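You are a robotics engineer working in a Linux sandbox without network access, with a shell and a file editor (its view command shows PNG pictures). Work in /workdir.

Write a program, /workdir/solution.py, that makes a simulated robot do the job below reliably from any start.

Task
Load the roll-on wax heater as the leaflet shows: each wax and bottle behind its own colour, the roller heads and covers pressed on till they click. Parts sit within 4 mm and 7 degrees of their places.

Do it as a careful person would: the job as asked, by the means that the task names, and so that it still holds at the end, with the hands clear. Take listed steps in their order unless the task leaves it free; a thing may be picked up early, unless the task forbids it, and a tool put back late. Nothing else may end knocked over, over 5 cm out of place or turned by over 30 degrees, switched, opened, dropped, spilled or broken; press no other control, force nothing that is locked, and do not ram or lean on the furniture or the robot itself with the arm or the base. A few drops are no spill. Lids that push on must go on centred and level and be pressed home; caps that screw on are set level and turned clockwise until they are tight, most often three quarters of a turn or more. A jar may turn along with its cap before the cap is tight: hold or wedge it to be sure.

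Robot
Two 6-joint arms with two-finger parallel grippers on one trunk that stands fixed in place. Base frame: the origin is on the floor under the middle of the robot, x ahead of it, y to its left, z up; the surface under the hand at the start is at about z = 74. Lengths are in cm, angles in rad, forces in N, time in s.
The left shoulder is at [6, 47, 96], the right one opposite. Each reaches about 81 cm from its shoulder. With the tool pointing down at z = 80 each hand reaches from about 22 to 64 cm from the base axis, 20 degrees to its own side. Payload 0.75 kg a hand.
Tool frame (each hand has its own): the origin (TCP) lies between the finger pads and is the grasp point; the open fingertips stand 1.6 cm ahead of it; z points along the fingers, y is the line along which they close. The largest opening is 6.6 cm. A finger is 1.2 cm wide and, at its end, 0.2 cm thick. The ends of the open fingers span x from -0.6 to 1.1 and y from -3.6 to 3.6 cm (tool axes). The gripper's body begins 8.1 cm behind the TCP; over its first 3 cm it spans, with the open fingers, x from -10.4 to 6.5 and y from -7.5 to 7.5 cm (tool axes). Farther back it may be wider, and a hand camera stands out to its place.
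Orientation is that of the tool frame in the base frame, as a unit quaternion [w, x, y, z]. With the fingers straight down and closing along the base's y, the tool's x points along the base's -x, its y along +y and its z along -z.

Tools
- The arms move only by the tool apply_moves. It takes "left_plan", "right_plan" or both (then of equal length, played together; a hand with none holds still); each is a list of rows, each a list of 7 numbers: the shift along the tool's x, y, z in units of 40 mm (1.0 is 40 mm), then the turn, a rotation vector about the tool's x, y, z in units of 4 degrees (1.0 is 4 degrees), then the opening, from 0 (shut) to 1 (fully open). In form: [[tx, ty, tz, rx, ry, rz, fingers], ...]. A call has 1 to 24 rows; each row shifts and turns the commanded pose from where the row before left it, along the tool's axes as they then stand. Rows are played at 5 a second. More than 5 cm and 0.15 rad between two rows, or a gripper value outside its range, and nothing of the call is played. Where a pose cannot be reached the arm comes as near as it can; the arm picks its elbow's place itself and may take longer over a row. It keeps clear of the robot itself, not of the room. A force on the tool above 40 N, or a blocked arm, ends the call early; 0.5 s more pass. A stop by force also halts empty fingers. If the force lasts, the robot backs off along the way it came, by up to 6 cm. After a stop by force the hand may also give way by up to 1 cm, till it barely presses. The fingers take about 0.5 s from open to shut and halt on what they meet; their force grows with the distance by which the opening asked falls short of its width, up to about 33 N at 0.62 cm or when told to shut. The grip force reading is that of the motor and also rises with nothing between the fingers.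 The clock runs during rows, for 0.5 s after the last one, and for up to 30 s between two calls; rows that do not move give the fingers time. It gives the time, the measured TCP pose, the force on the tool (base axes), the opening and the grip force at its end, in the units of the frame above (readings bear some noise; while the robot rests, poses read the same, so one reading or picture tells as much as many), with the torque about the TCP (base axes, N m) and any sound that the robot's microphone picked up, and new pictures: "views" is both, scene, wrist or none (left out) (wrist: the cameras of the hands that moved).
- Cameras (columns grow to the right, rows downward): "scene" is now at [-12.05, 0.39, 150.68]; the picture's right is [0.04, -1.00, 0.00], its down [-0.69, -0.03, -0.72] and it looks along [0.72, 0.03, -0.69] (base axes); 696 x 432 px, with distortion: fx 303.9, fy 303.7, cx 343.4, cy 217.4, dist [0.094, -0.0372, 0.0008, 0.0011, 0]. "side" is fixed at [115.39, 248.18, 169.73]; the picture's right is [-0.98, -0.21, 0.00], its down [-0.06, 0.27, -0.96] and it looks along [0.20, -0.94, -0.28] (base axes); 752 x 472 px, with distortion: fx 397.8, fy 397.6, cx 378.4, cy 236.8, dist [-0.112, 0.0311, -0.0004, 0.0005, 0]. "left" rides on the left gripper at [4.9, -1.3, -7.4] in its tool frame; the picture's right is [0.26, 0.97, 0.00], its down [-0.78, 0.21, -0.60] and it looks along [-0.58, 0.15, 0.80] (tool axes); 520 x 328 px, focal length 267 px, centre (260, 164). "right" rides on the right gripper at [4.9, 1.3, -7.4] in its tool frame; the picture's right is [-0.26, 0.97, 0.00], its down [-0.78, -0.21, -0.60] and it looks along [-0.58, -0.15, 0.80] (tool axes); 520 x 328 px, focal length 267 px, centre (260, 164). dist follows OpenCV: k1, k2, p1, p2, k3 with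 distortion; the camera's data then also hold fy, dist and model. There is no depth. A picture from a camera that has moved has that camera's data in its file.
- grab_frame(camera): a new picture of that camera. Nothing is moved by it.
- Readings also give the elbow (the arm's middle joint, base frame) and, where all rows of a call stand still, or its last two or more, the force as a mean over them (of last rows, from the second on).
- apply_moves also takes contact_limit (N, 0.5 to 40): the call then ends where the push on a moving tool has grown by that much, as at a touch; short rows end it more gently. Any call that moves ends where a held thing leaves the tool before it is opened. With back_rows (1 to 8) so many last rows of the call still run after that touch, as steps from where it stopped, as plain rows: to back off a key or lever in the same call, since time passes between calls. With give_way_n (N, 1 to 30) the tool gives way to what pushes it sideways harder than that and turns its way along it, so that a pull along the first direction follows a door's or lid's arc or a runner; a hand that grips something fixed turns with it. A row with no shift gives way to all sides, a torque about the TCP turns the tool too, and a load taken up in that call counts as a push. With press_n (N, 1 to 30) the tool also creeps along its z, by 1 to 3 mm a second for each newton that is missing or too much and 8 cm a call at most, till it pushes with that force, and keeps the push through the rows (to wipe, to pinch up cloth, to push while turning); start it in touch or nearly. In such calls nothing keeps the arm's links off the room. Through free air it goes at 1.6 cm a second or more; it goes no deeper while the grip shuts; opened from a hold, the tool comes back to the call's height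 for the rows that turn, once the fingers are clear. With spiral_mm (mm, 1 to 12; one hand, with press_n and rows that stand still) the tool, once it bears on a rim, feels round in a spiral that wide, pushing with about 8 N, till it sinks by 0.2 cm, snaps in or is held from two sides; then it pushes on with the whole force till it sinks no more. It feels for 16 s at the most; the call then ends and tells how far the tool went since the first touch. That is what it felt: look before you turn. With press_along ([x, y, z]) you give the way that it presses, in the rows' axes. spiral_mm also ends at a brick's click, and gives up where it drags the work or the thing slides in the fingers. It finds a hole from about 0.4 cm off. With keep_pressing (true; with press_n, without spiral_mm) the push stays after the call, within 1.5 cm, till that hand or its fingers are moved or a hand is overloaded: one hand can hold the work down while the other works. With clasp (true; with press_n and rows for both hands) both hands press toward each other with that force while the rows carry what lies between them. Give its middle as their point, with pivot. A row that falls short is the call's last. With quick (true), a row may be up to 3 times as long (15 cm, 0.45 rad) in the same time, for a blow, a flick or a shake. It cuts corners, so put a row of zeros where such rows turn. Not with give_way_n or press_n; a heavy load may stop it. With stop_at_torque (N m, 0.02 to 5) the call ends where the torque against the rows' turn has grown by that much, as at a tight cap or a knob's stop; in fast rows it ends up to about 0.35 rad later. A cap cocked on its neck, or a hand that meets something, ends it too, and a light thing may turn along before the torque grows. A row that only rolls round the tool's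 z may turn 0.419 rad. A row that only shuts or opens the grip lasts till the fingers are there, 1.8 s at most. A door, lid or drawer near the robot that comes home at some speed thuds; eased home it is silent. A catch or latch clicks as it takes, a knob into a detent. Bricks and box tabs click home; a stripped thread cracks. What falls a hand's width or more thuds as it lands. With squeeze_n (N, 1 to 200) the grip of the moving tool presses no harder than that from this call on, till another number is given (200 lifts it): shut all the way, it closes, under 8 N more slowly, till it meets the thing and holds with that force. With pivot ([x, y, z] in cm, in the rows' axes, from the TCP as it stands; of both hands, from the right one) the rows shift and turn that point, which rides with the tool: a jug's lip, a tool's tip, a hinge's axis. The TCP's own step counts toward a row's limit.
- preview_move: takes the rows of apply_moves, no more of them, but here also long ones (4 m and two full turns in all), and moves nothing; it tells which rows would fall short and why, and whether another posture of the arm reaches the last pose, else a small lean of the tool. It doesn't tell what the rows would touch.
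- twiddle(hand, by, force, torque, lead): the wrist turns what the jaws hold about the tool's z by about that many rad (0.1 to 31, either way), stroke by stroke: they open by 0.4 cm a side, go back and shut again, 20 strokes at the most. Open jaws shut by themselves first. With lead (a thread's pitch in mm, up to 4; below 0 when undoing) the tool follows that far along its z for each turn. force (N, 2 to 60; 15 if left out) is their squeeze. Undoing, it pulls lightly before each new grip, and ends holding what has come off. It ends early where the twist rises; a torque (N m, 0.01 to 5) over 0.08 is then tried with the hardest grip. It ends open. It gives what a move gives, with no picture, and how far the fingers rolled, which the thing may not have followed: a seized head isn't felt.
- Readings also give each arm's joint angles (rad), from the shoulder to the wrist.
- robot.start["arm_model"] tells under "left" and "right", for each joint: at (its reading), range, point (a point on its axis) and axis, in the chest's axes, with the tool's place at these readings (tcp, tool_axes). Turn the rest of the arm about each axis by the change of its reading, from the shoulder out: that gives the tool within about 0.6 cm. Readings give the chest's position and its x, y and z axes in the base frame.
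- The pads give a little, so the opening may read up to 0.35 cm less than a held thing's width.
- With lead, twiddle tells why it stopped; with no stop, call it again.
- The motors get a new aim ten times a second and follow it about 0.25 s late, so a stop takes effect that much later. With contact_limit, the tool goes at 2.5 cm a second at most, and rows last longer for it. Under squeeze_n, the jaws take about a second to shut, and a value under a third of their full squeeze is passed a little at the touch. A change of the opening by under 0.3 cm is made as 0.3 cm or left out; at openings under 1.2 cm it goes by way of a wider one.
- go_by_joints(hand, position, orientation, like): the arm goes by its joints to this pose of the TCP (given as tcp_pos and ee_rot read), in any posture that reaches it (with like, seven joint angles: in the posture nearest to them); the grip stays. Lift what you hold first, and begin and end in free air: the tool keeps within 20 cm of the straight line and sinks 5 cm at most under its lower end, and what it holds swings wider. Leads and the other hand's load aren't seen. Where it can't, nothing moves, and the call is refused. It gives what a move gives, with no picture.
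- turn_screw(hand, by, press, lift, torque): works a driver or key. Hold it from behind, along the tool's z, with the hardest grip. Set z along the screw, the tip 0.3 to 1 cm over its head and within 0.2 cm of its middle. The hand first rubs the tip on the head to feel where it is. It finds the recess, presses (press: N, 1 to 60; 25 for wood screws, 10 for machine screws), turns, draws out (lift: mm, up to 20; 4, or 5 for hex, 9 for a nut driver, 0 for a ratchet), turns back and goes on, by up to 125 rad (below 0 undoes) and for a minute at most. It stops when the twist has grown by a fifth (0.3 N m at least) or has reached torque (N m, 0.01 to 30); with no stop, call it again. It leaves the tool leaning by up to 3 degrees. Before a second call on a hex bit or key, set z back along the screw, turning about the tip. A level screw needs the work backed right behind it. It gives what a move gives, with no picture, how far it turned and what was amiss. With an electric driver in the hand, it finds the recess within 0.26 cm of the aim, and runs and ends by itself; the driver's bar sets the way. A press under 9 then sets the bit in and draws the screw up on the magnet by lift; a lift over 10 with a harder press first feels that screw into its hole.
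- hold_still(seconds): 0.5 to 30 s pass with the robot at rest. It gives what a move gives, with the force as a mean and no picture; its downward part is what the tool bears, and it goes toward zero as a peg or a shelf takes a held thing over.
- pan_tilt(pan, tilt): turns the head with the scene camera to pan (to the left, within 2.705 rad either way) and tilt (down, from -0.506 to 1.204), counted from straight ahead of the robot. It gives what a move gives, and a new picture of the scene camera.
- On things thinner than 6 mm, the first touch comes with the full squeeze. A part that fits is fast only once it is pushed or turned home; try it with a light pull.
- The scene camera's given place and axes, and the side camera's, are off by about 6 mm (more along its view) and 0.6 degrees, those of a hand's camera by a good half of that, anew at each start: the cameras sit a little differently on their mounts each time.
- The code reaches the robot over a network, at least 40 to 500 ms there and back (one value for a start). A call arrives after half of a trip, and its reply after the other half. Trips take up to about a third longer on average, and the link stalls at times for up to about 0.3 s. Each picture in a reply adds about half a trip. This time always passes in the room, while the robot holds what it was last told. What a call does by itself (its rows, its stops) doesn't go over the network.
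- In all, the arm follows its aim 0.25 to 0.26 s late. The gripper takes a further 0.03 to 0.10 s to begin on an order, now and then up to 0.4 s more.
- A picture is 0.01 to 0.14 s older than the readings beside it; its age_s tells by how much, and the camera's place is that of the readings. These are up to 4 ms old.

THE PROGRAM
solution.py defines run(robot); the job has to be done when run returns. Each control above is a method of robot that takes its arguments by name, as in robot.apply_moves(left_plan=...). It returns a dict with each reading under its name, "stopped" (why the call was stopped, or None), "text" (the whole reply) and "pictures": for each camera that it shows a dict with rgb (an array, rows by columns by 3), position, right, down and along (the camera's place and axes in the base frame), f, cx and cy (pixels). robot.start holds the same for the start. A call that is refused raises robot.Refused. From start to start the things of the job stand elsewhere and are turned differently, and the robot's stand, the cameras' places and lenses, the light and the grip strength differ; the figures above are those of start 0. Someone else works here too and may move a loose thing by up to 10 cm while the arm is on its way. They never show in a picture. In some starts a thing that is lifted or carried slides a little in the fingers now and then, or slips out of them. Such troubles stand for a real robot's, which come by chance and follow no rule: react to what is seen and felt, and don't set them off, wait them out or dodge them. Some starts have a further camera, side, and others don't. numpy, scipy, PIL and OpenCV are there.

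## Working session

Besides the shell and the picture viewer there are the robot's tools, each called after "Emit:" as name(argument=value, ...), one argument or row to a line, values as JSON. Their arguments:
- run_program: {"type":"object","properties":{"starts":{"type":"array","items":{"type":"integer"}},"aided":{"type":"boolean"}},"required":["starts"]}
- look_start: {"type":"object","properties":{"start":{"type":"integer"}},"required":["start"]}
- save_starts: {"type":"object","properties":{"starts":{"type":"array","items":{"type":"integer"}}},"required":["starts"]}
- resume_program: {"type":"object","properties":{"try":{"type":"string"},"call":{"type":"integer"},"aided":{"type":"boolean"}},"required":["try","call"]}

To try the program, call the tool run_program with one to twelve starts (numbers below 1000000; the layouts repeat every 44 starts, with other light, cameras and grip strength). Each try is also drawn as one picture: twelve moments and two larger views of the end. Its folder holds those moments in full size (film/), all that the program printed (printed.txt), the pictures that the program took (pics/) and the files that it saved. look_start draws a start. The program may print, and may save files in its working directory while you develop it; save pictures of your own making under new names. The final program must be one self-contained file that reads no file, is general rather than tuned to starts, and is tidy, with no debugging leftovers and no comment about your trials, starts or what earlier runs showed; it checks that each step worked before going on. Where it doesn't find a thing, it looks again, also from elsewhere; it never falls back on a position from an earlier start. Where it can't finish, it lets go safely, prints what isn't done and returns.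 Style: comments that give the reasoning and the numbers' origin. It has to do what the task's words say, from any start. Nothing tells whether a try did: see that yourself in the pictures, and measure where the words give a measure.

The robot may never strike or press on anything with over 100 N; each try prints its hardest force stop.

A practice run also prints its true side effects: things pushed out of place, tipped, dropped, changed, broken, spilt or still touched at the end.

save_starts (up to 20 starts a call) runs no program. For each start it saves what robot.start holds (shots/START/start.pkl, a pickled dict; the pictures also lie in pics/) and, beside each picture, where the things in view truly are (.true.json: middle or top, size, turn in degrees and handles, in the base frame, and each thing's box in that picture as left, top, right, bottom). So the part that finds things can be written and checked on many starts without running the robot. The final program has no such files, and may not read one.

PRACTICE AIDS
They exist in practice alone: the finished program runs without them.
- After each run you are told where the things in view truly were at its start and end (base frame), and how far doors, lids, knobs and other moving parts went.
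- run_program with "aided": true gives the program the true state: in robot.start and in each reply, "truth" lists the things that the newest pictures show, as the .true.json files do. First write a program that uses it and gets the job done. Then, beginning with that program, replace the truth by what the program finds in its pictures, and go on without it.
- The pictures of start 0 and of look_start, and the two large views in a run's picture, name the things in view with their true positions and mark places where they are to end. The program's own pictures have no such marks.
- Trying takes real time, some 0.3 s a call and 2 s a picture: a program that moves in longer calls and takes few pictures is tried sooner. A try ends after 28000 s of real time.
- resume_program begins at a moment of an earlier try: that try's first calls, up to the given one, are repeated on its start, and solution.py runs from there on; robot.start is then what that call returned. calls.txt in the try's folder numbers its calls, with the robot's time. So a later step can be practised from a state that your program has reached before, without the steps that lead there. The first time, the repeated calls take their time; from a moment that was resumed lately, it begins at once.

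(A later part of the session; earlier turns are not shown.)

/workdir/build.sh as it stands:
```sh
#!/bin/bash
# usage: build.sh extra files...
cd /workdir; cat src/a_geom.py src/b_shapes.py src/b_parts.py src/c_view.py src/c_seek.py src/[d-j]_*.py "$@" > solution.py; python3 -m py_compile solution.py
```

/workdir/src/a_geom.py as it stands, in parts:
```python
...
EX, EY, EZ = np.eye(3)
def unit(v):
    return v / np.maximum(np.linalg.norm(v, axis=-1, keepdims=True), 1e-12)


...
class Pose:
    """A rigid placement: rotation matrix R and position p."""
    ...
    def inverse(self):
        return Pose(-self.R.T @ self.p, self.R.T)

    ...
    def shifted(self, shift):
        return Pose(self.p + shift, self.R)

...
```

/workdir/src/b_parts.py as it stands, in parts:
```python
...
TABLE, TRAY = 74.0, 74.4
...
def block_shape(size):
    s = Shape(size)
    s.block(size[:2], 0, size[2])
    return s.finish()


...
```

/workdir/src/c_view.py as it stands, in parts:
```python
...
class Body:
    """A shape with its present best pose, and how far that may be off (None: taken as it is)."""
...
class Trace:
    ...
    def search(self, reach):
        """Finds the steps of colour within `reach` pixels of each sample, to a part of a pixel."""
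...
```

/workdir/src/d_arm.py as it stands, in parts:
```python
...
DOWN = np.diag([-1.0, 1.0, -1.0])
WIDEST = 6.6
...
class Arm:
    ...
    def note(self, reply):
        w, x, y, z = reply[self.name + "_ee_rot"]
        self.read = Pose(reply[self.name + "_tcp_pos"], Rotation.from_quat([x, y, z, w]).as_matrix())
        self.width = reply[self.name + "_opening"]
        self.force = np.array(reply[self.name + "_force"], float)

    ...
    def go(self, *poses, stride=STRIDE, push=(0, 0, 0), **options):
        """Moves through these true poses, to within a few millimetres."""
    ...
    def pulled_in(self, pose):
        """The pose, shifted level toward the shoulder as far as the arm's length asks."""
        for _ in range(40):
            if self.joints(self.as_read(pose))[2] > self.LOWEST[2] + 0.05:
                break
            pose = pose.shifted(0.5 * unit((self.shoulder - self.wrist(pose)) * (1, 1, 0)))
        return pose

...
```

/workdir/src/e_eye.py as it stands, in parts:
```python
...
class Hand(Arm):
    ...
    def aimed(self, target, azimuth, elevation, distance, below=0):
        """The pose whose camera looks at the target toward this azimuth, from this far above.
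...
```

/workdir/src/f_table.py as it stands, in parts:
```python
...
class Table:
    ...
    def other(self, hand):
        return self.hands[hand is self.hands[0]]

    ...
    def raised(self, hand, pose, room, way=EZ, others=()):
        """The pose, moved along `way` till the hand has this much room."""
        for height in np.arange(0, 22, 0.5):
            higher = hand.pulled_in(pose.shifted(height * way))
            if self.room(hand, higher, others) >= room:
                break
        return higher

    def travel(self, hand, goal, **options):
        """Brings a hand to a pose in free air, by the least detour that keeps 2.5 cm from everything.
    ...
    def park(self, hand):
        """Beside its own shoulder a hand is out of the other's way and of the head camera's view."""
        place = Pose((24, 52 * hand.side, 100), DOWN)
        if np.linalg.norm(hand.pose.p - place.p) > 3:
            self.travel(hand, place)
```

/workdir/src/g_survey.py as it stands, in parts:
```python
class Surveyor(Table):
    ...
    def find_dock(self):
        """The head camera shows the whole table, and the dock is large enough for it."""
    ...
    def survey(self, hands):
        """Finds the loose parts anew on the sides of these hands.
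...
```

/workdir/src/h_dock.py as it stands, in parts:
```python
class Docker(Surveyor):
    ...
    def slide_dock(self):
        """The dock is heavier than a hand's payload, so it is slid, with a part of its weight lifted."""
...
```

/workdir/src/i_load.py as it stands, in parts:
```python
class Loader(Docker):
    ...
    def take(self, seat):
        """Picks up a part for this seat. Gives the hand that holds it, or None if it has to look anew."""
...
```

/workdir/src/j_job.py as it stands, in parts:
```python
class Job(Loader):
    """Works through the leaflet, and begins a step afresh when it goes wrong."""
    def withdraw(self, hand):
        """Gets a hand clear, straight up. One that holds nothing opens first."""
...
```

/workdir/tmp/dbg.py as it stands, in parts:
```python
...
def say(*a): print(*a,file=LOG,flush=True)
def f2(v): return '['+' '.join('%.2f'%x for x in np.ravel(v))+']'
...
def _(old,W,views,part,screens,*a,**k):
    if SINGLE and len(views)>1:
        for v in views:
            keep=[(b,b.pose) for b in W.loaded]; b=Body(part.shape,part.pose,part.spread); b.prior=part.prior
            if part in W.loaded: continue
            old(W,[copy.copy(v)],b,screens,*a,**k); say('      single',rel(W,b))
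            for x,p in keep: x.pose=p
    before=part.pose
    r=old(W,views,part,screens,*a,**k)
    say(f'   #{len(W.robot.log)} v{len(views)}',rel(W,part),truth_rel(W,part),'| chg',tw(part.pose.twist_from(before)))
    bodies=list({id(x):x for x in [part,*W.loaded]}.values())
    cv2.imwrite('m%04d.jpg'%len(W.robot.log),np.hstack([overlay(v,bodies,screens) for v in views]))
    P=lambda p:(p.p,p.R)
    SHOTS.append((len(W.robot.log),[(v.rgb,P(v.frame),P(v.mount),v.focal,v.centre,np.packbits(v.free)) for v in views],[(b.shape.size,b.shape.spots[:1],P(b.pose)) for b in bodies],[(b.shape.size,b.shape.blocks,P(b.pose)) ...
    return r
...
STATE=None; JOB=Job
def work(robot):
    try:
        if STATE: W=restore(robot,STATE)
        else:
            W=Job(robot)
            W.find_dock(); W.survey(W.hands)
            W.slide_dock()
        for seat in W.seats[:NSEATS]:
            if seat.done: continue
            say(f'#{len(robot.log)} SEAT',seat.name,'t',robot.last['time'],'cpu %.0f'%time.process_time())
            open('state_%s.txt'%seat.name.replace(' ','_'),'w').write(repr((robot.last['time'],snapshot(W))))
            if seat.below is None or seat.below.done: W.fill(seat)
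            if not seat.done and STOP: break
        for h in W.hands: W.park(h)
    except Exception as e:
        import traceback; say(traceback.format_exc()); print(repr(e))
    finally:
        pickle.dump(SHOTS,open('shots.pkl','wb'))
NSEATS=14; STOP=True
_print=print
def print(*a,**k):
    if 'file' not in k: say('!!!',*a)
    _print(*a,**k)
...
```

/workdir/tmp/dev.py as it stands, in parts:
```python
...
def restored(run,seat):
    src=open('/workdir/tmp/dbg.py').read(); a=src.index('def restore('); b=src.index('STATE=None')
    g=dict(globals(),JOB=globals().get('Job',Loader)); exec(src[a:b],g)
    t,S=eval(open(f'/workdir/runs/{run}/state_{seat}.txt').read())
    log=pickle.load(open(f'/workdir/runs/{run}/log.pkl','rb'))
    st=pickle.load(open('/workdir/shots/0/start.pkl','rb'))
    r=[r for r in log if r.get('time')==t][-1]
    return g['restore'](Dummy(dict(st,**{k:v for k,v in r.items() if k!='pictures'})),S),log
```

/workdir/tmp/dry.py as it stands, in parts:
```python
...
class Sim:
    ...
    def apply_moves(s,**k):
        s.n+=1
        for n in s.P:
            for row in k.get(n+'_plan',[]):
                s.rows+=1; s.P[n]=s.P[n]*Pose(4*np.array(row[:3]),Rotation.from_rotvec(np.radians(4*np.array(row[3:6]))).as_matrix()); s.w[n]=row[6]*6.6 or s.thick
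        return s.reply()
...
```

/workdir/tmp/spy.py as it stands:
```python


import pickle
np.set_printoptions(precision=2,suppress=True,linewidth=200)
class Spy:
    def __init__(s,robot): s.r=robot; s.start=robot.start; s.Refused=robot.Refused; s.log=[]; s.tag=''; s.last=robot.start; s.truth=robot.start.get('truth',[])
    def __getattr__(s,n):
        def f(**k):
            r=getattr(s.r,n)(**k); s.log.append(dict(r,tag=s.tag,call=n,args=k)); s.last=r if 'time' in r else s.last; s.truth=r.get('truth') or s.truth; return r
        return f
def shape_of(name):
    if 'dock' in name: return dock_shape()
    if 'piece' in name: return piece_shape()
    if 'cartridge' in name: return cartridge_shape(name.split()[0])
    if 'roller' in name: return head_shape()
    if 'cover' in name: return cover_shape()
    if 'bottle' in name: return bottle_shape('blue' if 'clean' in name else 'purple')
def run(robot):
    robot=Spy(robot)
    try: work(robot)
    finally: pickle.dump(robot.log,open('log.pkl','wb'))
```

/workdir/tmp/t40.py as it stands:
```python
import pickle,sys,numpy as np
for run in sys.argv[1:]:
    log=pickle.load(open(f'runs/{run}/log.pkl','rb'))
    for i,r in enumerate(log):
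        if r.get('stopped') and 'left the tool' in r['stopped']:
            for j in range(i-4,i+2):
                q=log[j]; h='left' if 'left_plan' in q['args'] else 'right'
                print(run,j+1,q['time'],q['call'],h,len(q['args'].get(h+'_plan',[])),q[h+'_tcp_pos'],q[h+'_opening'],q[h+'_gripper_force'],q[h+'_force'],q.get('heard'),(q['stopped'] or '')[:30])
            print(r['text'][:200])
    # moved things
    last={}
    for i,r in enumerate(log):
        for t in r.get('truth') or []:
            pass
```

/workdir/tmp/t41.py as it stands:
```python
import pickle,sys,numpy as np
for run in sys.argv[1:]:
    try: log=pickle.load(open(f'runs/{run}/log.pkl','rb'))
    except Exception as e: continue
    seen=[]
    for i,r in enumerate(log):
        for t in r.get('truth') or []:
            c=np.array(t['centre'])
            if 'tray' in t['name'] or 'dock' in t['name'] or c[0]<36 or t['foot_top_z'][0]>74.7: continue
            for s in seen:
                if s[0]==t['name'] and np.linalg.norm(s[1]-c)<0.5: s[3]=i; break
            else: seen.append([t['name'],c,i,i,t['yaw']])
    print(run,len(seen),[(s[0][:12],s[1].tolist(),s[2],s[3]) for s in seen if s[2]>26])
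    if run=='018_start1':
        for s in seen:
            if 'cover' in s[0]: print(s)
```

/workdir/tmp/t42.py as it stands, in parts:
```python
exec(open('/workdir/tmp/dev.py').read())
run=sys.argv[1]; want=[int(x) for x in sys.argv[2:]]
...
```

View /workdir/tmp/a.png

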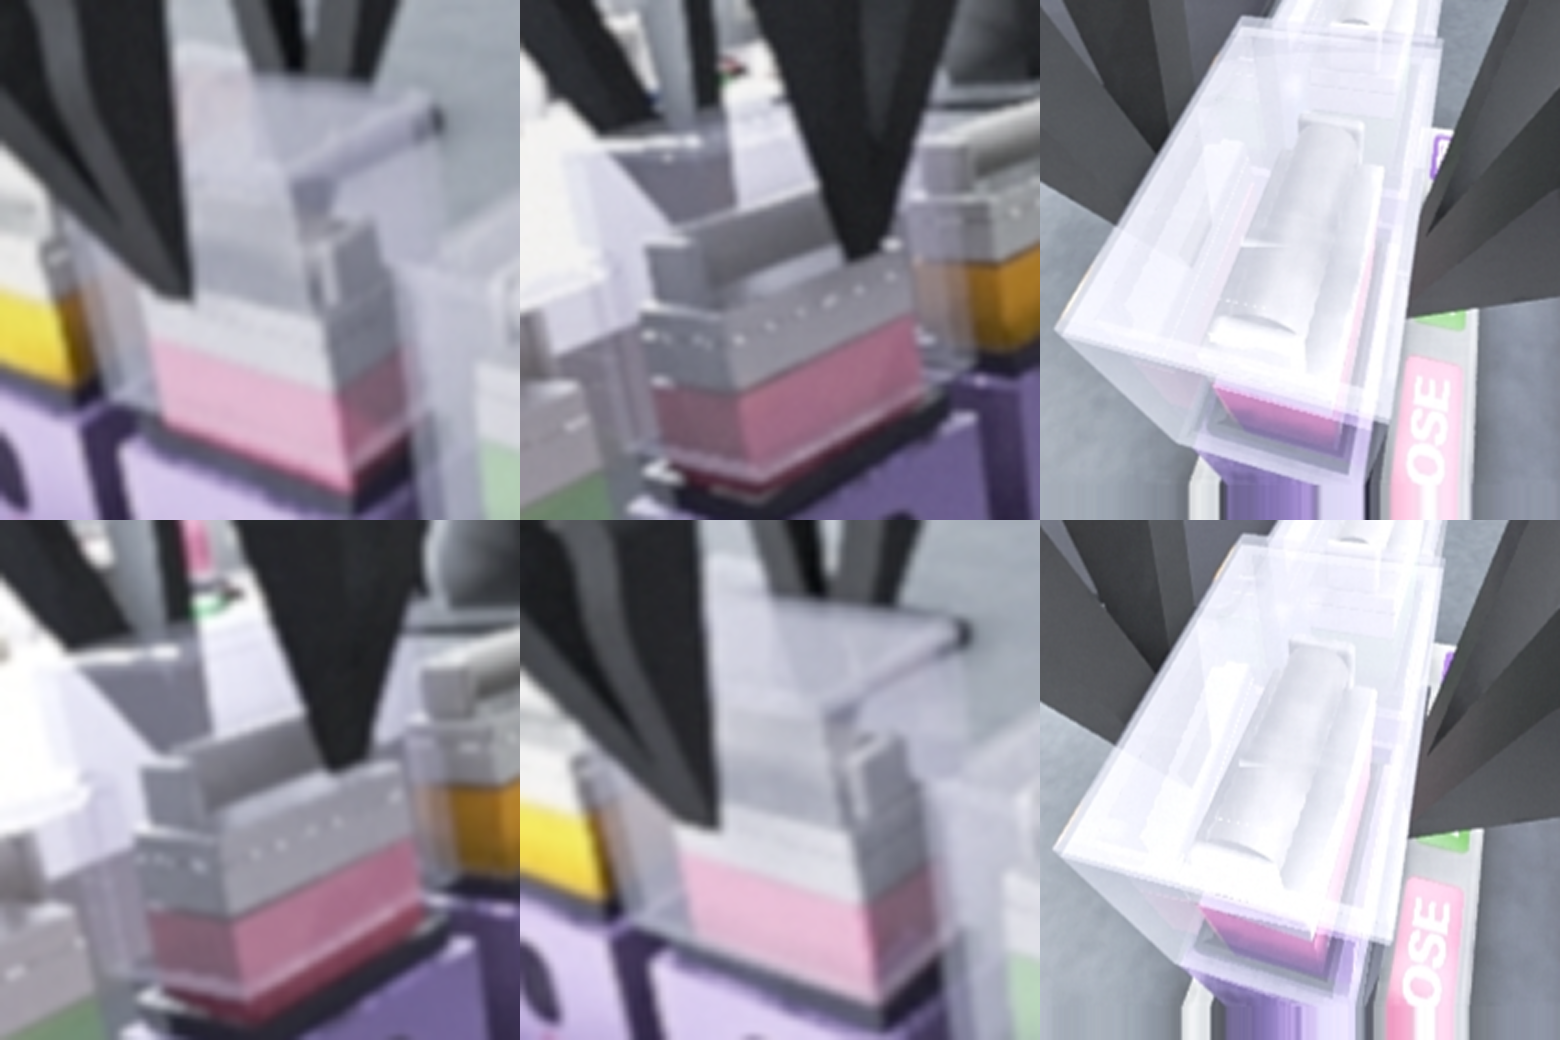

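```bash
cd /workdir; cat > tmp/t43.py <<'E'
import re,glob,collections
out=collections.defaultdict(list)
for f in sorted(glob.glob('runs/01[78]_start*/debug.txt')):
    L=open(f).read().split('\n'); seat=None
    for i,l in enumerate(L):
        m=re.search(r'SEAT \w+ (.*) t ',l)
        if m: seat=m.group(1)
        if re.match(r'   #\d+ v\d',l):
            seq=[]
            for k in L[i+1:]:
                m=re.search(r'miss r\[.*?\] p\[(.*?)\] F \[(.*?)\] w (\S+)(.*)',k)
                if not m: break
                seq.append((float(m.group(1).split()[2]),float(m.group(2).split()[2]),float(m.group(3)),'snap' in m.group(4)))
            z=float(re.search(r'foot \[(.*?)\]',l).group(1).split()[2])
            hov={'hand piece':3.85,'cartridge':10.35,'roller head':13,'cover':10.35,'bottle':3.85}[seat]
            if abs(z-hov)<0.8 and len(seq)>2:
                out[seat].append((f[5:16],' '.join('%.2f/%.0f%s'%(s[0],s[1],'*' if s[3] else '') for s in seq[:1 if seat in('hand piece','cartridge','bottle') else 4]),seq[-1][2]>seq[0][2]+1))
for k,v in out.items():
    print(k)
    if k in('hand piece','cartridge','bottle'): print('  ','  '.join(x[1]+('' if x[2] else ' FAIL') for x in v))
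    else:
        for x in sorted(v,key=lambda x:float(x[1].split('/')[0])): print('  ',x[1],'' if x[2] else 'FAIL '+x[0])
E
python3 tmp/t43.py
```

```text
hand piece
   0.16/1  0.20/0  0.08/0  0.12/1  0.22/1  0.02/1  -0.01/1  -0.06/1  -1.33/-2 FAIL  -0.23/1  -0.19/2  -0.55/2  0.41/10 FAIL  0.43/12 FAIL  0.14/1  -0.02/1  0.43/5 FAIL  0.39/9  -0.02/0  0.06/1  0.04/0  0.04/2  0.27/7  0.14/1  -0.95/0 FAIL  -0.18/1  -0.26/2  -0.12/1  0.17/0  0.00/-1  0.42/12 FAIL  0.39/7  0.11/0  0.05/1  0.14/1  -0.01/-0  -0.07/1  0.53/5 FAIL  0.48/3 FAIL  0.41/5 FAIL  0.35/0  -0.09/1  -0.04/0  0.10/0  -0.99/6 FAIL  -0.25/1  -0.44/2  0.04/1  0.03/0  -0.07/2  0.02/1  0.12/1  0.03/1  0.46/7 FAIL  0.49/7 FAIL  0.42/7 FAIL  0.43/5 FAIL  -0.05/1  -0.20/0  0.07/1  0.09/0  0.05/0  0.10/1  0.08/-0
cartridge
   0.23/8  0.15/9  0.21/4  0.17/9  0.22/-0  0.27/1  0.16/8  0.18/7  0.18/10  0.22/8  0.29/2  0.19/7  0.22/9  0.18/5  0.19/9  0.19/4  0.15/8  0.25/8  0.26/6  0.20/8  0.23/6  0.18/7  0.18/11  0.21/11  -0.01/-2 FAIL  0.18/6  0.34/2  0.13/9  0.11/1  0.17/7  0.18/10  0.61/0 FAIL  0.08/2  0.19/7  0.22/6  0.07/8  0.23/8  0.23/7  0.11/6  0.25/6  0.20/6  0.18/6  0.21/9
roller head
   0.28/2 0.32/10 0.22/13 0.11/16 
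   0.34/11 0.33/17 0.18/19 -0.08/21* 
   0.35/10 0.28/15 -0.08/15* 0.00/9 
   0.37/8 0.30/13 -0.03/17* 0.01/9 
   0.39/10 0.37/14 0.28/18 -0.10/20* 
   0.40/7 0.36/12 0.26/18 -0.13/18* 
   0.40/10 0.34/15 0.24/19 -0.13/22* 
   0.40/12 0.33/18 0.24/20 0.14/23 
   0.40/8 0.32/15 0.23/18 -0.06/19* 
   0.41/8 0.30/14 -0.06/15* 0.00/9 
   0.41/9 0.35/13 -0.08/16* 0.01/10 
   0.41/9 0.36/15 -0.09/16* 0.01/9 
   0.42/9 0.42/12 0.28/20 0.24/23 
   0.42/7 0.36/12 0.24/17 -0.11/21* 
   0.42/6 0.32/10 0.22/17 -0.17/22* 
   0.42/4 0.34/13 0.26/16 -0.05/21* 
   0.42/8 0.34/14 0.23/17 -0.16/21* 
   0.43/9 0.41/15 0.28/18 -0.05/20* 
   0.43/8 0.38/14 -0.09/16* 0.00/7 
   0.43/6 0.41/14 0.34/17 0.27/20 
   0.43/8 0.36/14 0.28/18 -0.16/18* 
   0.43/6 0.41/11 0.24/16 0.06/17 
   0.43/5 0.41/12 0.29/18 -0.03/18 
   0.44/9 0.35/15 -0.05/16* -0.01/8 
   0.45/5 0.27/14 0.21/17 -0.10/19* 
   0.45/6 0.37/13 -0.04/16* 0.00/8 
   0.47/8 0.43/12 0.36/18 -0.10/21* 
   0.47/9 0.41/15 0.33/19 -0.05/20* 
   0.48/6 0.43/12 0.31/18 -0.09/19* 
   0.48/8 0.51/14 0.49/20 0.39/17 
   0.49/9 0.41/12 0.31/17 0.22/20 
   0.50/8 0.33/15 0.23/17 -0.17/20* 
   0.50/6 0.41/12 0.30/16 -0.12/20* 
   0.50/9 0.48/13 0.29/17 -0.11/20* 
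   0.52/4 0.46/11 0.32/16 -0.05/19* 
   0.54/6 0.48/12 0.25/16 -0.16/18* 
   0.63/9 0.56/16 0.47/19 -0.10/18* 
   0.81/8 0.90/11 0.78/15 0.68/18 FAIL 018_start12
   0.96/11 1.05/15 1.03/19 0.97/25 FAIL 018_start12
cover
   -0.03/2 -0.17/7 -0.25/14* 0.01/6 
   -0.01/1 -0.06/10 -0.10/17 -0.20/22* 
   -0.01/3 -0.05/11 -0.15/16* 0.00/8 
   0.00/2 -0.08/13 -0.09/16 -0.17/22* 
   0.02/3 -0.03/11 -0.13/14* 0.00/7 
   0.02/2 -0.03/11 -0.05/17 -0.16/20* 
   0.04/4 -0.04/12 -0.06/16 -0.16/22* 
   0.06/4 -0.06/12 -0.07/15 -0.10/18* 
   0.06/1 -0.15/12 -0.16/14 -0.27/17* 
   0.06/2 -0.07/8 -0.11/16 -0.15/23* 
   0.09/1 -0.04/8 -0.06/14 -0.15/20* 
   0.10/0 -0.15/7 -0.23/15* 0.01/5 
   0.10/1 -0.17/8 -0.19/13 -0.27/20* 
   0.10/2 -0.03/9 -0.07/15 -0.11/22* 
   0.11/3 0.06/10 -0.04/17* 0.01/5 
   0.11/1 -0.14/11 -0.22/16* 0.01/8 
   0.12/1 -0.14/6 -0.21/12 -0.28/20* 
   0.12/2 0.01/8 -0.08/15* 0.00/9 
   0.13/1 -0.08/13 -0.10/16 -0.19/21* 
   0.14/4 0.11/14 0.10/17 -0.02/23* 
   0.15/4 0.07/11 -0.01/14* 0.01/6 
   0.15/4 0.07/8 0.03/16 -0.01/20* 
   0.17/1 -0.05/9 -0.08/14 -0.15/19* 
   0.33/6 -0.21/7 -0.25/13 -0.33/17* 
   0.38/7 -0.04/8 -0.07/16 -0.09/20 
   0.40/6 -0.02/11 -0.07/16 -0.21/20* 
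   0.42/6 -0.06/8 -0.08/14 -0.10/19 
   0.43/5 -0.12/7 -0.19/13 -0.19/20 FAIL 018_start2/
   0.44/6 -0.20/6* -0.01/10 -0.47/1 
   0.46/10 0.43/18 0.39/22 0.30/26 FAIL 018_start10
   0.54/8 0.53/12 0.50/16 0.40/26 FAIL 018_start13
   0.54/8 0.53/14 0.53/19 0.51/23 FAIL 018_start9/
   0.55/15 -0.02/9 -0.13/16* 0.01/10 
   0.55/14 0.55/17 0.54/24 0.50/26 FAIL 018_start4/
   0.56/16 0.56/17 0.55/25 0.54/28 FAIL 018_start7/
   0.57/13 0.57/15 0.55/21 0.55/25 FAIL 018_start6/
   0.58/8 0.50/14 0.50/18 0.49/22 FAIL 018_start1/
   0.61/13 0.58/14 -0.11/15* 0.00/6 
   0.65/15 0.63/16 0.58/23 0.55/26 FAIL 018_start13
   0.67/12 0.58/17 0.56/22 0.48/26 FAIL 018_start5/
bottle
   0.01/1  -0.01/2  -0.02/2  0.18/1  0.07/1  0.58/17 FAIL  0.04/2  -0.02/2  0.07/2  0.05/1  0.24/2  0.17/1  0.20/1  0.18/1  0.80/15 FAIL  -0.09/1  0.04/0  0.06/1  0.15/1  -0.06/1  0.11/2  -0.13/2  -0.05/2  0.08/1
```

```bash
cd /workdir; cat > tmp/t44.py <<'E'
import pickle,sys,numpy as np
log=pickle.load(open(f'runs/{sys.argv[1]}/log.pkl','rb'))
for j in range(int(sys.argv[2])-1,int(sys.argv[3])):
    q=log[j]
    if 'left_tcp_pos' not in q: continue
    h='left' if 'left_plan' in q['args'] else 'right'
    P=np.array(q['args'].get(h+'_plan',[[0]*7]))
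    print(j+1,q['time'],q['call'][:5],h,len(P),np.round(P[:,:3].sum(0)*4,2),q[h+'_tcp_pos'],q[h+'_opening'],q[h+'_force'],q.get('heard'),(q['stopped'] or '')[:30])
E
python3 tmp/t44.py 018_start5 208 232; cat > tmp/t45.py <<'E'
import re,glob
for f in sorted(glob.glob('runs/018_start*/debug.txt')):
    L=open(f).read().split('\n'); seat=None; mx=0; o=[]
    for i,l in enumerate(L):
        m=re.search(r'SEAT \w+ (.*) t ',l)
        if m: seat=m.group(1); mx=0; last=None
        m=re.search(r'miss r\[.*?\] p\[(.*?)\] F \[(.*?)\] w (\S+)(.*)',l)
        if m and float(m.group(2).split()[2])>mx: mx=float(m.group(2).split()[2]); last=m.group(1).split()[2]
        m=re.search(r'v2 mid \[\S+ \S+ (\S+)\]',l)
        if m and seat=='cartridge' and float(m.group(1))<8.5: o.append('%.0fN(%s)->%s'%(mx,last,m.group(1)))
    print(f[5:16],*o)
E
python3 tmp/t45.py
```

```text
209 570.7 apply right 15 [0.16 0.04 1.39] [28.27, 0.67, 92.81] 2.32 [0.0, 0.5, 6.8] None 
210 572.1 apply right 4 [0.1  0.01 1.45] [28.33, 0.67, 91.97] 2.32 [0.4, 1.4, 13.5] None 
211 573.8 apply right 5 [0.39 0.13 1.87] [28.27, 0.66, 90.67] 2.32 [-1.1, 0.7, 12.7] None 
212 575.2 apply right 4 [ 0.01 -0.02  1.17] [28.33, 0.75, 89.56] 2.32 [0.9, 1.1, 14.0] None 
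213 576.6 apply right 4 [0.12 0.03 1.3 ] [28.31, 0.72, 88.32] 2.32 [1.1, 1.8, 13.7] None 
214 578.0 apply right 4 [ 0.03 -0.01  1.19] [28.3, 0.74, 87.03] 2.32 [1.6, 1.7, 12.6] None 
215 579.5 apply right 4 [-0.02 -0.03  1.12] [28.29, 0.75, 85.9] 2.32 [0.7, 0.2, 13.1] None 
216 580.7 apply right 3 [0.33 0.14 0.88] [28.28, 0.73, 85.77] 2.32 [0.2, 1.6, 19.9] None 
217 581.9 apply right 3 [0.33 0.14 0.75] [28.28, 0.74, 85.75] 2.32 [2.4, 3.0, 28.2] None 
218 583.1 apply right 3 [-1.36 -0.57 -4.02] [28.3, 0.59, 86.03] 2.32 [-0.4, -2.0, -3.8] None 
219 584.6 apply right 3 [0. 0. 0.] [28.33, 0.55, 86.06] 4.24 [-0.3, -0.7, -1.3] None 
220 586.5 apply right 6 [-0.27 -0.15 -6.12] [28.37, 0.56, 91.05] 4.24 [-0.7, 0.6, -2.0] None 
222 589.8 apply left 9 [ -7.02 -11.55  -9.85] [29.19, 15.98, 102.13] 6.6 [3.4, -2.2, 0.0] None 
223 592.9 apply left 12 [  3.19 -12.48   8.61] [18.0, 12.73, 93.27] 6.6 [-0.9, -0.1, 2.6] None 
224 595.8 apply right 3 [0. 0. 0.] [28.41, 0.62, 91.49] 0.64 [-0.2, -0.3, -1.7] None 
225 597.9 apply right 7 [ 0.82 -0.01  4.16] [28.53, 0.3, 88.89] 0.64 [-0.2, -1.9, 2.3] None 
226 599.3 apply right 4 [0.04 0.06 1.26] [28.72, 0.43, 88.69] 0.68 [0.3, -1.4, 12.9] None 
227 600.7 apply right 4 [0.42 0.17 1.04] [28.72, 0.43, 88.39] 0.68 [-1.0, -0.8, 20.6] None 
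228 602.0 apply right 3 [0.3  0.13 0.75] [28.71, 0.43, 88.38] 0.68 [-1.2, -1.2, 25.7] None 
229 603.2 apply right 3 [0.3  0.13 0.75] [28.65, 0.44, 88.38] 0.64 [-2.2, -1.6, 27.4] None 
230 604.7 apply right 3 [0.29 0.12 0.75] [28.67, 0.4, 88.42] 0.64 [-1.2, -2.2, 1.1] None stopped in row 3 (right hand):
231 606.4 apply right 3 [0. 0. 0.] [28.67, 0.47, 88.42] 6.56 [-0.1, 0.6, -0.3] None 
232 607.6 apply right 3 [-0.46 -0.24 -2.89] [28.78, 0.61, 89.99] 6.56 [-0.5, 1.0, -1.6] None 
018_start1/ 27N(-0.09)->7.16 24N(-0.14)->7.14 29N(0.09)->7.31
018_start10 26N(-0.04)->7.16 19N(1.16)->7.13 29N(0.37)->7.61 29N(0.37)->7.13
018_start11 30N(-0.02)->7.20
018_start12 23N(-0.09)->7.15 19N(-0.09)->7.16 15N(-0.10)->7.14
018_start13 22N(0.03)->7.20 29N(-0.05)->7.18 30N(0.40)->7.60 30N(0.40)->7.13
018_start2/ 25N(-0.05)->7.16 21N(-0.10)->7.11 32N(0.40)->7.60 32N(0.40)->7.12
018_start4/ 24N(-0.04)->7.14 24N(0.86)->7.16 26N(0.21)->7.44
018_start5/ 20N(-0.14)->7.13 23N(1.14)->7.11 28N(0.36)->7.65
018_start6/ 25N(-0.10)->7.18 30N(-0.34)->7.15 16N(-0.08)->7.15
018_start7/ 21N(-0.02)->7.18 20N(-0.09)->7.12 34N(-0.05)->7.16
018_start8/ 18N(-0.01)->7.16 30N(-0.23)->7.15 24N(-0.03)->7.20
018_start9/ 21N(-0.04)->7.15 24N(0.99)->7.12 25N(0.06)->7.25
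```

```bash
cd /workdir; cp -r src src_bak_2030; python3 - <<'E'
s=open('tmp/spy.py').read()
s=s.replace("s.log.append(dict(r,tag=s.tag,call=n,args=k));","pickle.dump(dict(r,tag=s.tag,call=n,args=k),s.file); s.file.flush(); s.log.append(n);")
s=s.replace("s.log=[]; s.tag='';","s.log=[]; s.file=open('log.pkl','wb'); s.tag='';")
s=s.replace("""    try: work(robot)
    finally: pickle.dump(robot.log,open('log.pkl','wb'))""","    work(robot)")
open('tmp/spy.py','w').write(s)
s=open('tmp/dbg.py').read()
s=s.replace("    SHOTS.append((len(W.robot.log)","    (lambda x:0)((len(W.robot.log)").replace("""    finally:
        pickle.dump(SHOTS,open('shots.pkl','wb'))
""","")
open('tmp/dbg.py','w').write(s)
s=open('tmp/dev.py').read()
s=s.replace("log=pickle.load(open(f'/workdir/runs/{run}/log.pkl','rb'))","log=load_log(run)")
s+='''def load_log(run):
    f=open(f'/workdir/runs/{run}/log.pkl','rb'); L=[]
    while True:
        try: x=pickle.load(f)
        except Exception: return L
        if isinstance(x,list): return x
        L.append(x)
'''
open('tmp/dev.py','w').write(s)
E
sed -i "s/^import pickle,sys,numpy as np$/exec(open('\/workdir\/tmp\/dev.py').read())/; s/pickle.load(open(f'runs\/{sys.argv\[1\]}\/log.pkl','rb'))/load_log(sys.argv[1])/; s/pickle.load(open(f'runs\/{run}\/log.pkl','rb'))/load_log(run)/" tmp/t44.py tmp/t40.py tmp/t41.py
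cat > tmp/x6.py <<'E'
def work(robot):
    rng=np.random.default_rng(int(abs(robot.start['left_tcp_pos'][0]*1000)))
    try:
        W=Job(robot); W.find_dock(); W.survey(W.hands); W.slide_dock()
        W.setting=lambda *a,**k:(0,None)
        spots={1:[(40,2),(48,6),(36,14),(27,26),(44,14),(34,27),(52,12)],-1:[(40,-7),(48,-8),(36,-16),(27,-27),(45,-16),(34,-28),(53,-14)]}
        for k in (0,3,1,4,6,9,7,10,13,11,12):
            seat=W.seats[k]
            try:
                hand=W.take(seat); part=hand.held
                W.park(W.other(hand))
                x,y=spots[hand.side].pop(0); h=rng.choice([3,3,8,12,16])
                tool=hand.pose; foot=(tool*hand.hold).p
                goal=hand.pulled_in(tool.shifted(np.array([x,y,TABLE+h])-foot))
                way=unit((goal.p-tool.p)*(1,1,0))
                W.travel(hand,W.raised(hand,hand.pulled_in(goal.shifted(-8*way+8*EZ)),2.5))
                a=W.raised(hand,hand.pulled_in(goal.shifted(-8*way)),2.0); hand.go(a)
                rows=[]
                for i in range(5):
                    p=hand.pulled_in(hand.command.shifted(2.8*way if i<4 else 0*way)); step=hand.command.inverse()*p
                    rows.append([*map(float,step.p/4),0,0,0,0.0 if i<1 else (part.shape.size[1]+0.6)/WIDEST]); hand.command=p
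                r=robot.apply_moves(**{hand.name+'_plan':rows},views='none'); hand.note(r); hand.aim=hand.read
                hand.fingers=1; hand.held=None
                hand.go(hand.pulled_in(hand.pose.shifted(12*EZ)))
                r=robot.grab_frame(camera='scene')
                c=[t for t in r['truth'] if shape_of(t['name']) and np.allclose(shape_of(t['name']).size,part.shape.size)]
                at=(a*hand.hold).p+7*way
                t=min(c,key=lambda t:np.linalg.norm(t['centre'][:2]-at[:2]))
                say('DROP',seat.name,'h %.0f'%(at[2]-TABLE),f2(at[:2]),t)
                W.loose.append(Body(block_shape((max(t['size']),max(t['size'])-.01,t['foot_top_z'][1]-TABLE)),Pose((*t['centre'][:2],TABLE)))); W.loose[-1].finder=hand
            except Trouble as e:
                say('trouble',e)
                for h in W.hands: W.withdraw(h)
        say('SURVEY',len(robot.log))
        for h in W.hands: W.park(h)
        robot.grab_frame(camera='scene')
        for hand in W.hands:
            for x,first,azimuth in ((55,5,0),(40,2,-12),(30,22,0)):
                for y in range(first,45,13):
                    pose=hand.pulled_in(hand.aimed(np.array([x,y*hand.side+2,TRAY+4]),azimuth*hand.side,66,32))
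                    W.travel(hand,W.raised(hand,pose,3),views='wrist')
            for b in W.loose:
                if b.finder is hand and not len(b.shape.spots):
                    pose=hand.pulled_in(Pose(b.pose.p+(0,0,14.5),DOWN))
                    try: W.travel(hand,W.raised(hand,pose,2),views='wrist')
                    except Trouble: pass
            W.park(hand)
        open('state_end.txt','w').write(repr([(h.mount.p.tolist(),h.mount.R.tolist()) for h in W.hands]))
    except Exception as e:
        import traceback; say(traceback.format_exc()); print(repr(e))
E
./build.sh tmp/spy.py tmp/dbg.py tmp/x6.py
```

```text
(no output)
```

Emit:
run_program(
  starts=[14,15,16,17,18,19],
  aided=true,
)

```text
start 14: the program ran to its end; ended at 403 s after 158 calls; force stops 0; side effects: none; picture: runs/019_start14/film.png
truly, at the start (base frame, cm): wax heater dock middle [54.3, 14.2, 75.7], turned -99.0 degrees; wax hand piece middle [51.1, 51.7, 78.7], turned -94.0 degrees; honey wax cartridge middle [58.0, -24.0, 79.7], turned -85.0 degrees; wax hand piece middle [58.0, 51.7, 78.7], turned -91.0 degrees; rose wax cartridge middle [64.9, -24.0, 79.7], turned -89.0 degrees; wax hand piece middle [64.9, 51.7, 78.7], turned -88.0 degrees; aloe wax cartridge middle [51.1, -24.0, 79.7], turned -93.0 degrees; wax cleanser bottle middle [44.2, 52.0, 79.2], turned -100.0 degrees; wax oil bottle middle [44.2, -24.3, 79.2], turned -80.0 degrees; roller head middle [44.2, -13.3, 75.8], turned -95.0 degrees; heater cover middle [44.2, 41.0, 77.4], turned -86.0 degrees; roller head middle [51.1, -13.3, 75.8], turned -89.0 degrees; heater cover middle [51.1, 41.0, 77.4], turned -91.0 degrees; roller head middle [58.0, -13.3, 75.8], turned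 -83.0 degrees; heater cover middle [58.0, 41.0, 77.4], turned -96.0 degrees; wax tray middle [54.5, -18.5, 74.6], turned -90.0 degrees
truly, at the end (base frame, cm): wax heater dock middle [28.3, 1.4, 75.7], turned -86.0 degrees; wax hand piece middle [37.4, 24.6, 75.9], turned 55.0 degrees; honey wax cartridge middle [49.7, -8.9, 76.2], turned 138.0 degrees; wax hand piece middle [49.2, 18.8, 77.2], turned 63.0 degrees; rose wax cartridge middle [64.9, -24.0, 79.7], turned -89.0 degrees; wax hand piece middle [64.9, 51.7, 78.7], turned -88.0 degrees; aloe wax cartridge middle [37.0, -12.5, 77.1], turned -89.0 degrees; wax cleanser bottle middle [29.1, 30.6, 75.6], turned -72.0 degrees; wax oil bottle middle [32.3, -19.7, 75.6], turned -89.0 degrees; roller head middle [43.4, -12.7, 75.8], turned -89.0 degrees; heater cover middle [30.4, 22.8, 77.4], turned -35.0 degrees; roller head middle [56.3, -13.2, 76.1], turned -94.0 degrees; heater cover middle [23.0, 22.5, 75.9], turned 78.0 degrees; roller head middle [58.7, -13.2, 75.8], turned -96.0 degrees; heater cover middle [39.6, 11.0, 75.9], turned -110.0 degrees; heater tray middle [54.5, 46.5, 74.6], turned -90.0 degrees

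start 15: the program ran to its end; ended at 305 s after 106 calls; force stops 0; side effects: none; picture: runs/019_start15/film.png
truly, at the start (base frame, cm): wax heater dock middle [51.3, 4.1, 75.7], turned 46.0 degrees; wax hand piece middle [45.9, 41.7, 78.7], turned -90.0 degrees; honey wax cartridge middle [58.0, -34.0, 79.7], turned -85.0 degrees; wax hand piece middle [52.8, 42.1, 78.7], turned -87.0 degrees; rose wax cartridge middle [64.9, -34.0, 79.7], turned -89.0 degrees; wax hand piece middle [59.7, 42.6, 78.7], turned -84.0 degrees; aloe wax cartridge middle [51.1, -34.0, 79.7], turned -93.0 degrees; wax cleanser bottle middle [39.0, 41.6, 79.2], turned -96.0 degrees; wax oil bottle middle [44.2, -34.3, 79.2], turned -80.0 degrees; roller head middle [44.2, -23.3, 75.8], turned -95.0 degrees; heater cover middle [39.7, 30.6, 77.4], turned -82.0 degrees; roller head middle [51.1, -23.3, 75.8], turned -89.0 degrees; heater cover middle [46.6, 31.0, 77.4], turned -87.0 degrees; roller head middle [58.0, -23.3, 75.8], turned -83.0 degrees; heater cover middle [53.5, 31.5, 77.4], turned -92.0 degrees; heater tray middle [49.7, 36.7, 74.6], turned -86.0 degrees
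truly, at the end (base frame, cm): 
ValueError('min() iterable argument is empty')

start 16: the program ran to its end; ended at 429 s after 162 calls; force stops 0; side effects: none; picture: runs/019_start16/film.png
truly, at the start (base frame, cm): wax heater dock middle [53.8, 3.7, 75.7], turned -62.0 degrees; wax hand piece middle [46.9, 41.5, 78.7], turned -92.0 degrees; honey wax cartridge middle [53.0, -33.9, 79.7], turned -88.0 degrees; wax hand piece middle [53.8, 41.8, 78.7], turned -89.0 degrees; rose wax cartridge middle [59.9, -34.3, 79.7], turned -92.0 degrees; wax hand piece middle [60.7, 42.1, 78.7], turned -86.0 degrees; aloe wax cartridge middle [46.1, -33.5, 79.7], turned -96.0 degrees; wax cleanser bottle middle [40.0, 41.5, 79.2], turned -98.0 degrees; wax oil bottle middle [39.2, -33.4, 79.2], turned -83.0 degrees; roller head middle [39.8, -22.5, 75.8], turned -98.0 degrees; heater cover middle [40.4, 30.5, 77.4], turned -84.0 degrees; roller head middle [46.7, -22.8, 75.8], turned -92.0 degrees; heater cover middle [47.3, 30.8, 77.4], turned -89.0 degrees; roller head middle [53.6, -23.2, 75.8], turned -86.0 degrees; heater cover middle [54.2, 31.1, 77.4], turned -94.0 degrees; heater tray middle [50.5, 36.5, 74.6], turned -88.0 degrees
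truly, at the end (base frame, cm): wax heater dock middle [27.6, 0.1, 75.7], turned -89.0 degrees; wax hand piece middle [41.1, 7.8, 78.2], turned -95.0 degrees; honey wax cartridge middle [40.8, -12.2, 75.8], turned -127.0 degrees; wax hand piece middle [58.5, 11.8, 75.9], turned -119.0 degrees; rose wax cartridge middle [59.9, -34.3, 79.7], turned -92.0 degrees; wax hand piece middle [60.7, 42.1, 78.7], turned -86.0 degrees; aloe wax cartridge middle [47.9, 6.8, 75.2], turned 158.0 degrees; wax cleanser bottle middle [30.4, 29.3, 78.8], turned -89.0 degrees; wax oil bottle middle [39.4, -17.4, 76.6], turned -113.0 degrees; roller head middle [37.6, -21.3, 75.8], turned -86.0 degrees; heater cover middle [33.5, 20.8, 76.6], turned -47.0 degrees; roller head middle [31.0, -27.7, 75.4], turned -87.0 degrees; heater cover middle [49.8, 38.4, 77.4], turned -91.0 degrees; roller head middle [53.6, -23.2, 75.8], turned -86.0 degrees; heater cover middle [54.2, 31.1, 77.4], turned -94.0 degrees; heater tray middle [50.5, 36.5, 74.6], turned -88.0 degrees

start 17: the program ran to its end; ended at 506 s after 189 calls; force stops 0; side effects: none; picture: runs/019_start17/film.png
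truly, at the start (base frame, cm): wax heater dock middle [53.4, 1.9, 75.7], turned -148.0 degrees; wax hand piece middle [56.1, 36.7, 78.7], turned -94.0 degrees; honey wax cartridge middle [61.7, -39.1, 79.7], turned -82.0 degrees; wax hand piece middle [63.0, 36.7, 78.7], turned -91.0 degrees; rose wax cartridge middle [68.6, -38.7, 79.7], turned -86.0 degrees; wax hand piece middle [69.9, 36.7, 78.7], turned -88.0 degrees; aloe wax cartridge middle [54.8, -39.5, 79.7], turned -90.0 degrees; wax cleanser bottle middle [49.2, 37.0, 79.2], turned -100.0 degrees; wax oil bottle middle [47.9, -40.2, 79.2], turned -77.0 degrees; roller head middle [47.3, -29.3, 75.8], turned -92.0 degrees; heater cover middle [49.2, 26.0, 77.4], turned -86.0 degrees; roller head middle [54.1, -28.8, 75.8], turned -86.0 degrees; heater cover middle [56.1, 26.0, 77.4], turned -91.0 degrees; roller head middle [61.0, -28.4, 75.8], turned -80.0 degrees; heater cover middle [63.0, 26.0, 77.4], turned -96.0 degrees; wax tray middle [57.9, -33.8, 74.6], turned -87.0 degrees
truly, at the end (base frame, cm): wax heater dock middle [28.6, -0.2, 75.7], turned -91.0 degrees; wax hand piece middle [41.4, 5.0, 78.2], turned -101.0 degrees; honey wax cartridge middle [40.6, -29.9, 77.2], turned 3.0 degrees; wax hand piece middle [55.8, 14.0, 75.9], turned -97.0 degrees; rose wax cartridge middle [68.6, -38.7, 79.7], turned -86.0 degrees; wax hand piece middle [69.9, 36.7, 78.7], turned -88.0 degrees; aloe wax cartridge middle [40.8, -20.4, 75.2], turned 146.0 degrees; wax cleanser bottle middle [38.6, 25.3, 75.6], turned 81.0 degrees; wax oil bottle middle [45.7, -23.0, 76.9], turned -139.0 degrees; roller head middle [26.8, -23.1, 75.1], turned -59.0 degrees; heater cover middle [34.9, 14.8, 77.3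], turned -80.0 degrees; roller head middle [25.2, -30.4, 75.4], turned -92.0 degrees; heater cover middle [26.1, 36.2, 77.2], turned 60.0 degrees; roller head middle [61.0, -28.4, 75.8], turned -80.0 degrees; heater cover middle [64.5, 34.9, 77.4], turned -97.0 degrees

start 18: the program ran to its end; ended at 480 s after 190 calls; force stops 0; side effects: none; picture: runs/019_start18/film.png
truly, at the start (base frame, cm): wax heater dock middle [54.0, 0.9, 75.7], turned 143.0 degrees; wax hand piece middle [56.1, 41.7, 78.7], turned -94.0 degrees; honey wax cartridge middle [63.4, -33.6, 79.7], turned -83.0 degrees; wax hand piece middle [63.0, 41.7, 78.7], turned -91.0 degrees; rose wax cartridge middle [70.3, -33.4, 79.7], turned -87.0 degrees; wax hand piece middle [69.9, 41.7, 78.7], turned -88.0 degrees; aloe wax cartridge middle [56.5, -33.8, 79.7], turned -91.0 degrees; wax cleanser bottle middle [49.2, 42.0, 79.2], turned -100.0 degrees; wax oil bottle middle [49.6, -34.4, 79.2], turned -78.0 degrees; roller head middle [49.3, -23.4, 75.8], turned -93.0 degrees; heater cover middle [49.2, 31.0, 77.4], turned -86.0 degrees; roller head middle [56.2, -23.1, 75.8], turned -87.0 degrees; heater cover middle [56.1, 31.0, 77.4], turned -91.0 degrees; roller head middle [63.1, -22.9, 75.8], turned -81.0 degrees; heater cover middle [63.0, 31.0, 77.4], turned -96.0 degrees; heater tray middle [59.5, 36.5, 74.6], turned -90.0 degrees
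truly, at the end (base frame, cm): wax heater dock middle [27.6, 0.8, 75.7], turned -90.0 degrees; wax hand piece middle [41.7, 6.9, 78.2], turned -98.0 degrees; honey wax cartridge middle [57.7, -25.1, 77.0], turned -137.0 degrees; wax hand piece middle [36.0, 29.4, 75.9], turned -118.0 degrees; rose wax cartridge middle [70.3, -33.4, 79.7], turned -87.0 degrees; wax hand piece middle [69.9, 41.7, 78.7], turned -88.0 degrees; aloe wax cartridge middle [39.4, -21.4, 75.2], turned -8.0 degrees; wax cleanser bottle middle [25.3, 29.0, 75.6], turned -121.0 degrees; wax oil bottle middle [26.6, -28.1, 75.6], turned -105.0 degrees; roller head middle [39.3, -19.3, 77.8], turned -78.0 degrees; heater cover middle [33.7, 20.2, 76.7], turned -111.0 degrees; roller head middle [59.6, -23.1, 75.8], turned -54.0 degrees; heater cover middle [22.3, 23.4, 75.9], turned -36.0 degrees; roller head middle [63.1, -22.9, 75.8], turned -81.0 degrees; heater cover middle [46.4, 19.3, 76.9], turned -102.0 degrees

start 19: the program ran to its end; ended at 483 s after 195 calls; force stops 0; side effects: none; picture: runs/019_start19/film.png
truly, at the start (base frame, cm): wax heater dock middle [50.2, -5.4, 75.7], turned 128.0 degrees; wax hand piece middle [48.6, 32.3, 78.7], turned -100.0 degrees; honey wax cartridge middle [58.0, -44.0, 79.7], turned -85.0 degrees; wax hand piece middle [55.4, 31.6, 78.7], turned -97.0 degrees; rose wax cartridge middle [64.9, -44.0, 79.7], turned -89.0 degrees; wax hand piece middle [62.3, 30.8, 78.7], turned -94.0 degrees; aloe wax cartridge middle [51.1, -44.0, 79.7], turned -93.0 degrees; wax cleanser bottle middle [41.8, 33.4, 79.2], turned -106.0 degrees; wax oil bottle middle [44.2, -44.3, 79.2], turned -80.0 degrees; roller head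 middle [44.2, -33.3, 75.8], turned -95.0 degrees; heater cover middle [40.5, 22.5, 77.4], turned -92.0 degrees; roller head middle [51.1, -33.3, 75.8], turned -89.0 degrees; heater cover middle [47.4, 21.7, 77.4], turned -97.0 degrees; roller head middle [58.0, -33.3, 75.8], turned -83.0 degrees; heater cover middle [54.2, 20.9, 77.4], turned -102.0 degrees; wax tray middle [54.5, -38.5, 74.6], turned -90.0 degrees
truly, at the end (base frame, cm): wax heater dock middle [28.0, -0.3, 75.7], turned -91.0 degrees; wax hand piece middle [41.5, 6.3, 78.2], turned -106.0 degrees; honey wax cartridge middle [38.8, -15.7, 75.2], turned -105.0 degrees; wax hand piece middle [54.7, -1.4, 75.9], turned 64.0 degrees; rose wax cartridge middle [64.9, -44.0, 79.7], turned -89.0 degrees; wax hand piece middle [62.3, 30.8, 78.7], turned -94.0 degrees; aloe wax cartridge middle [41.7, -3.0, 75.2], turned 20.0 degrees; wax cleanser bottle middle [32.9, 36.4, 75.6], turned 69.0 degrees; wax oil bottle middle [35.0, -24.9, 75.6], turned 48.0 degrees; roller head middle [32.1, -26.4, 75.4], turned -42.0 degrees; heater cover middle [36.5, 15.8, 77.7], turned -99.0 degrees; roller head middle [27.0, -29.6, 75.1], turned -61.0 degrees; heater cover middle [24.8, 25.8, 75.9], turned -90.0 degrees; roller head middle [58.0, -33.3, 75.8], turned -83.0 degrees; heater cover middle [42.7, 14.2, 77.7], turned -118.0 degrees; wax tray middle [54.5, -38.5, 74.6], turned -90.0 degrees
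the right arm stopped: stopped in row 24 (right hand): the held thing left the tool; the commanded pose is now the measured one
```

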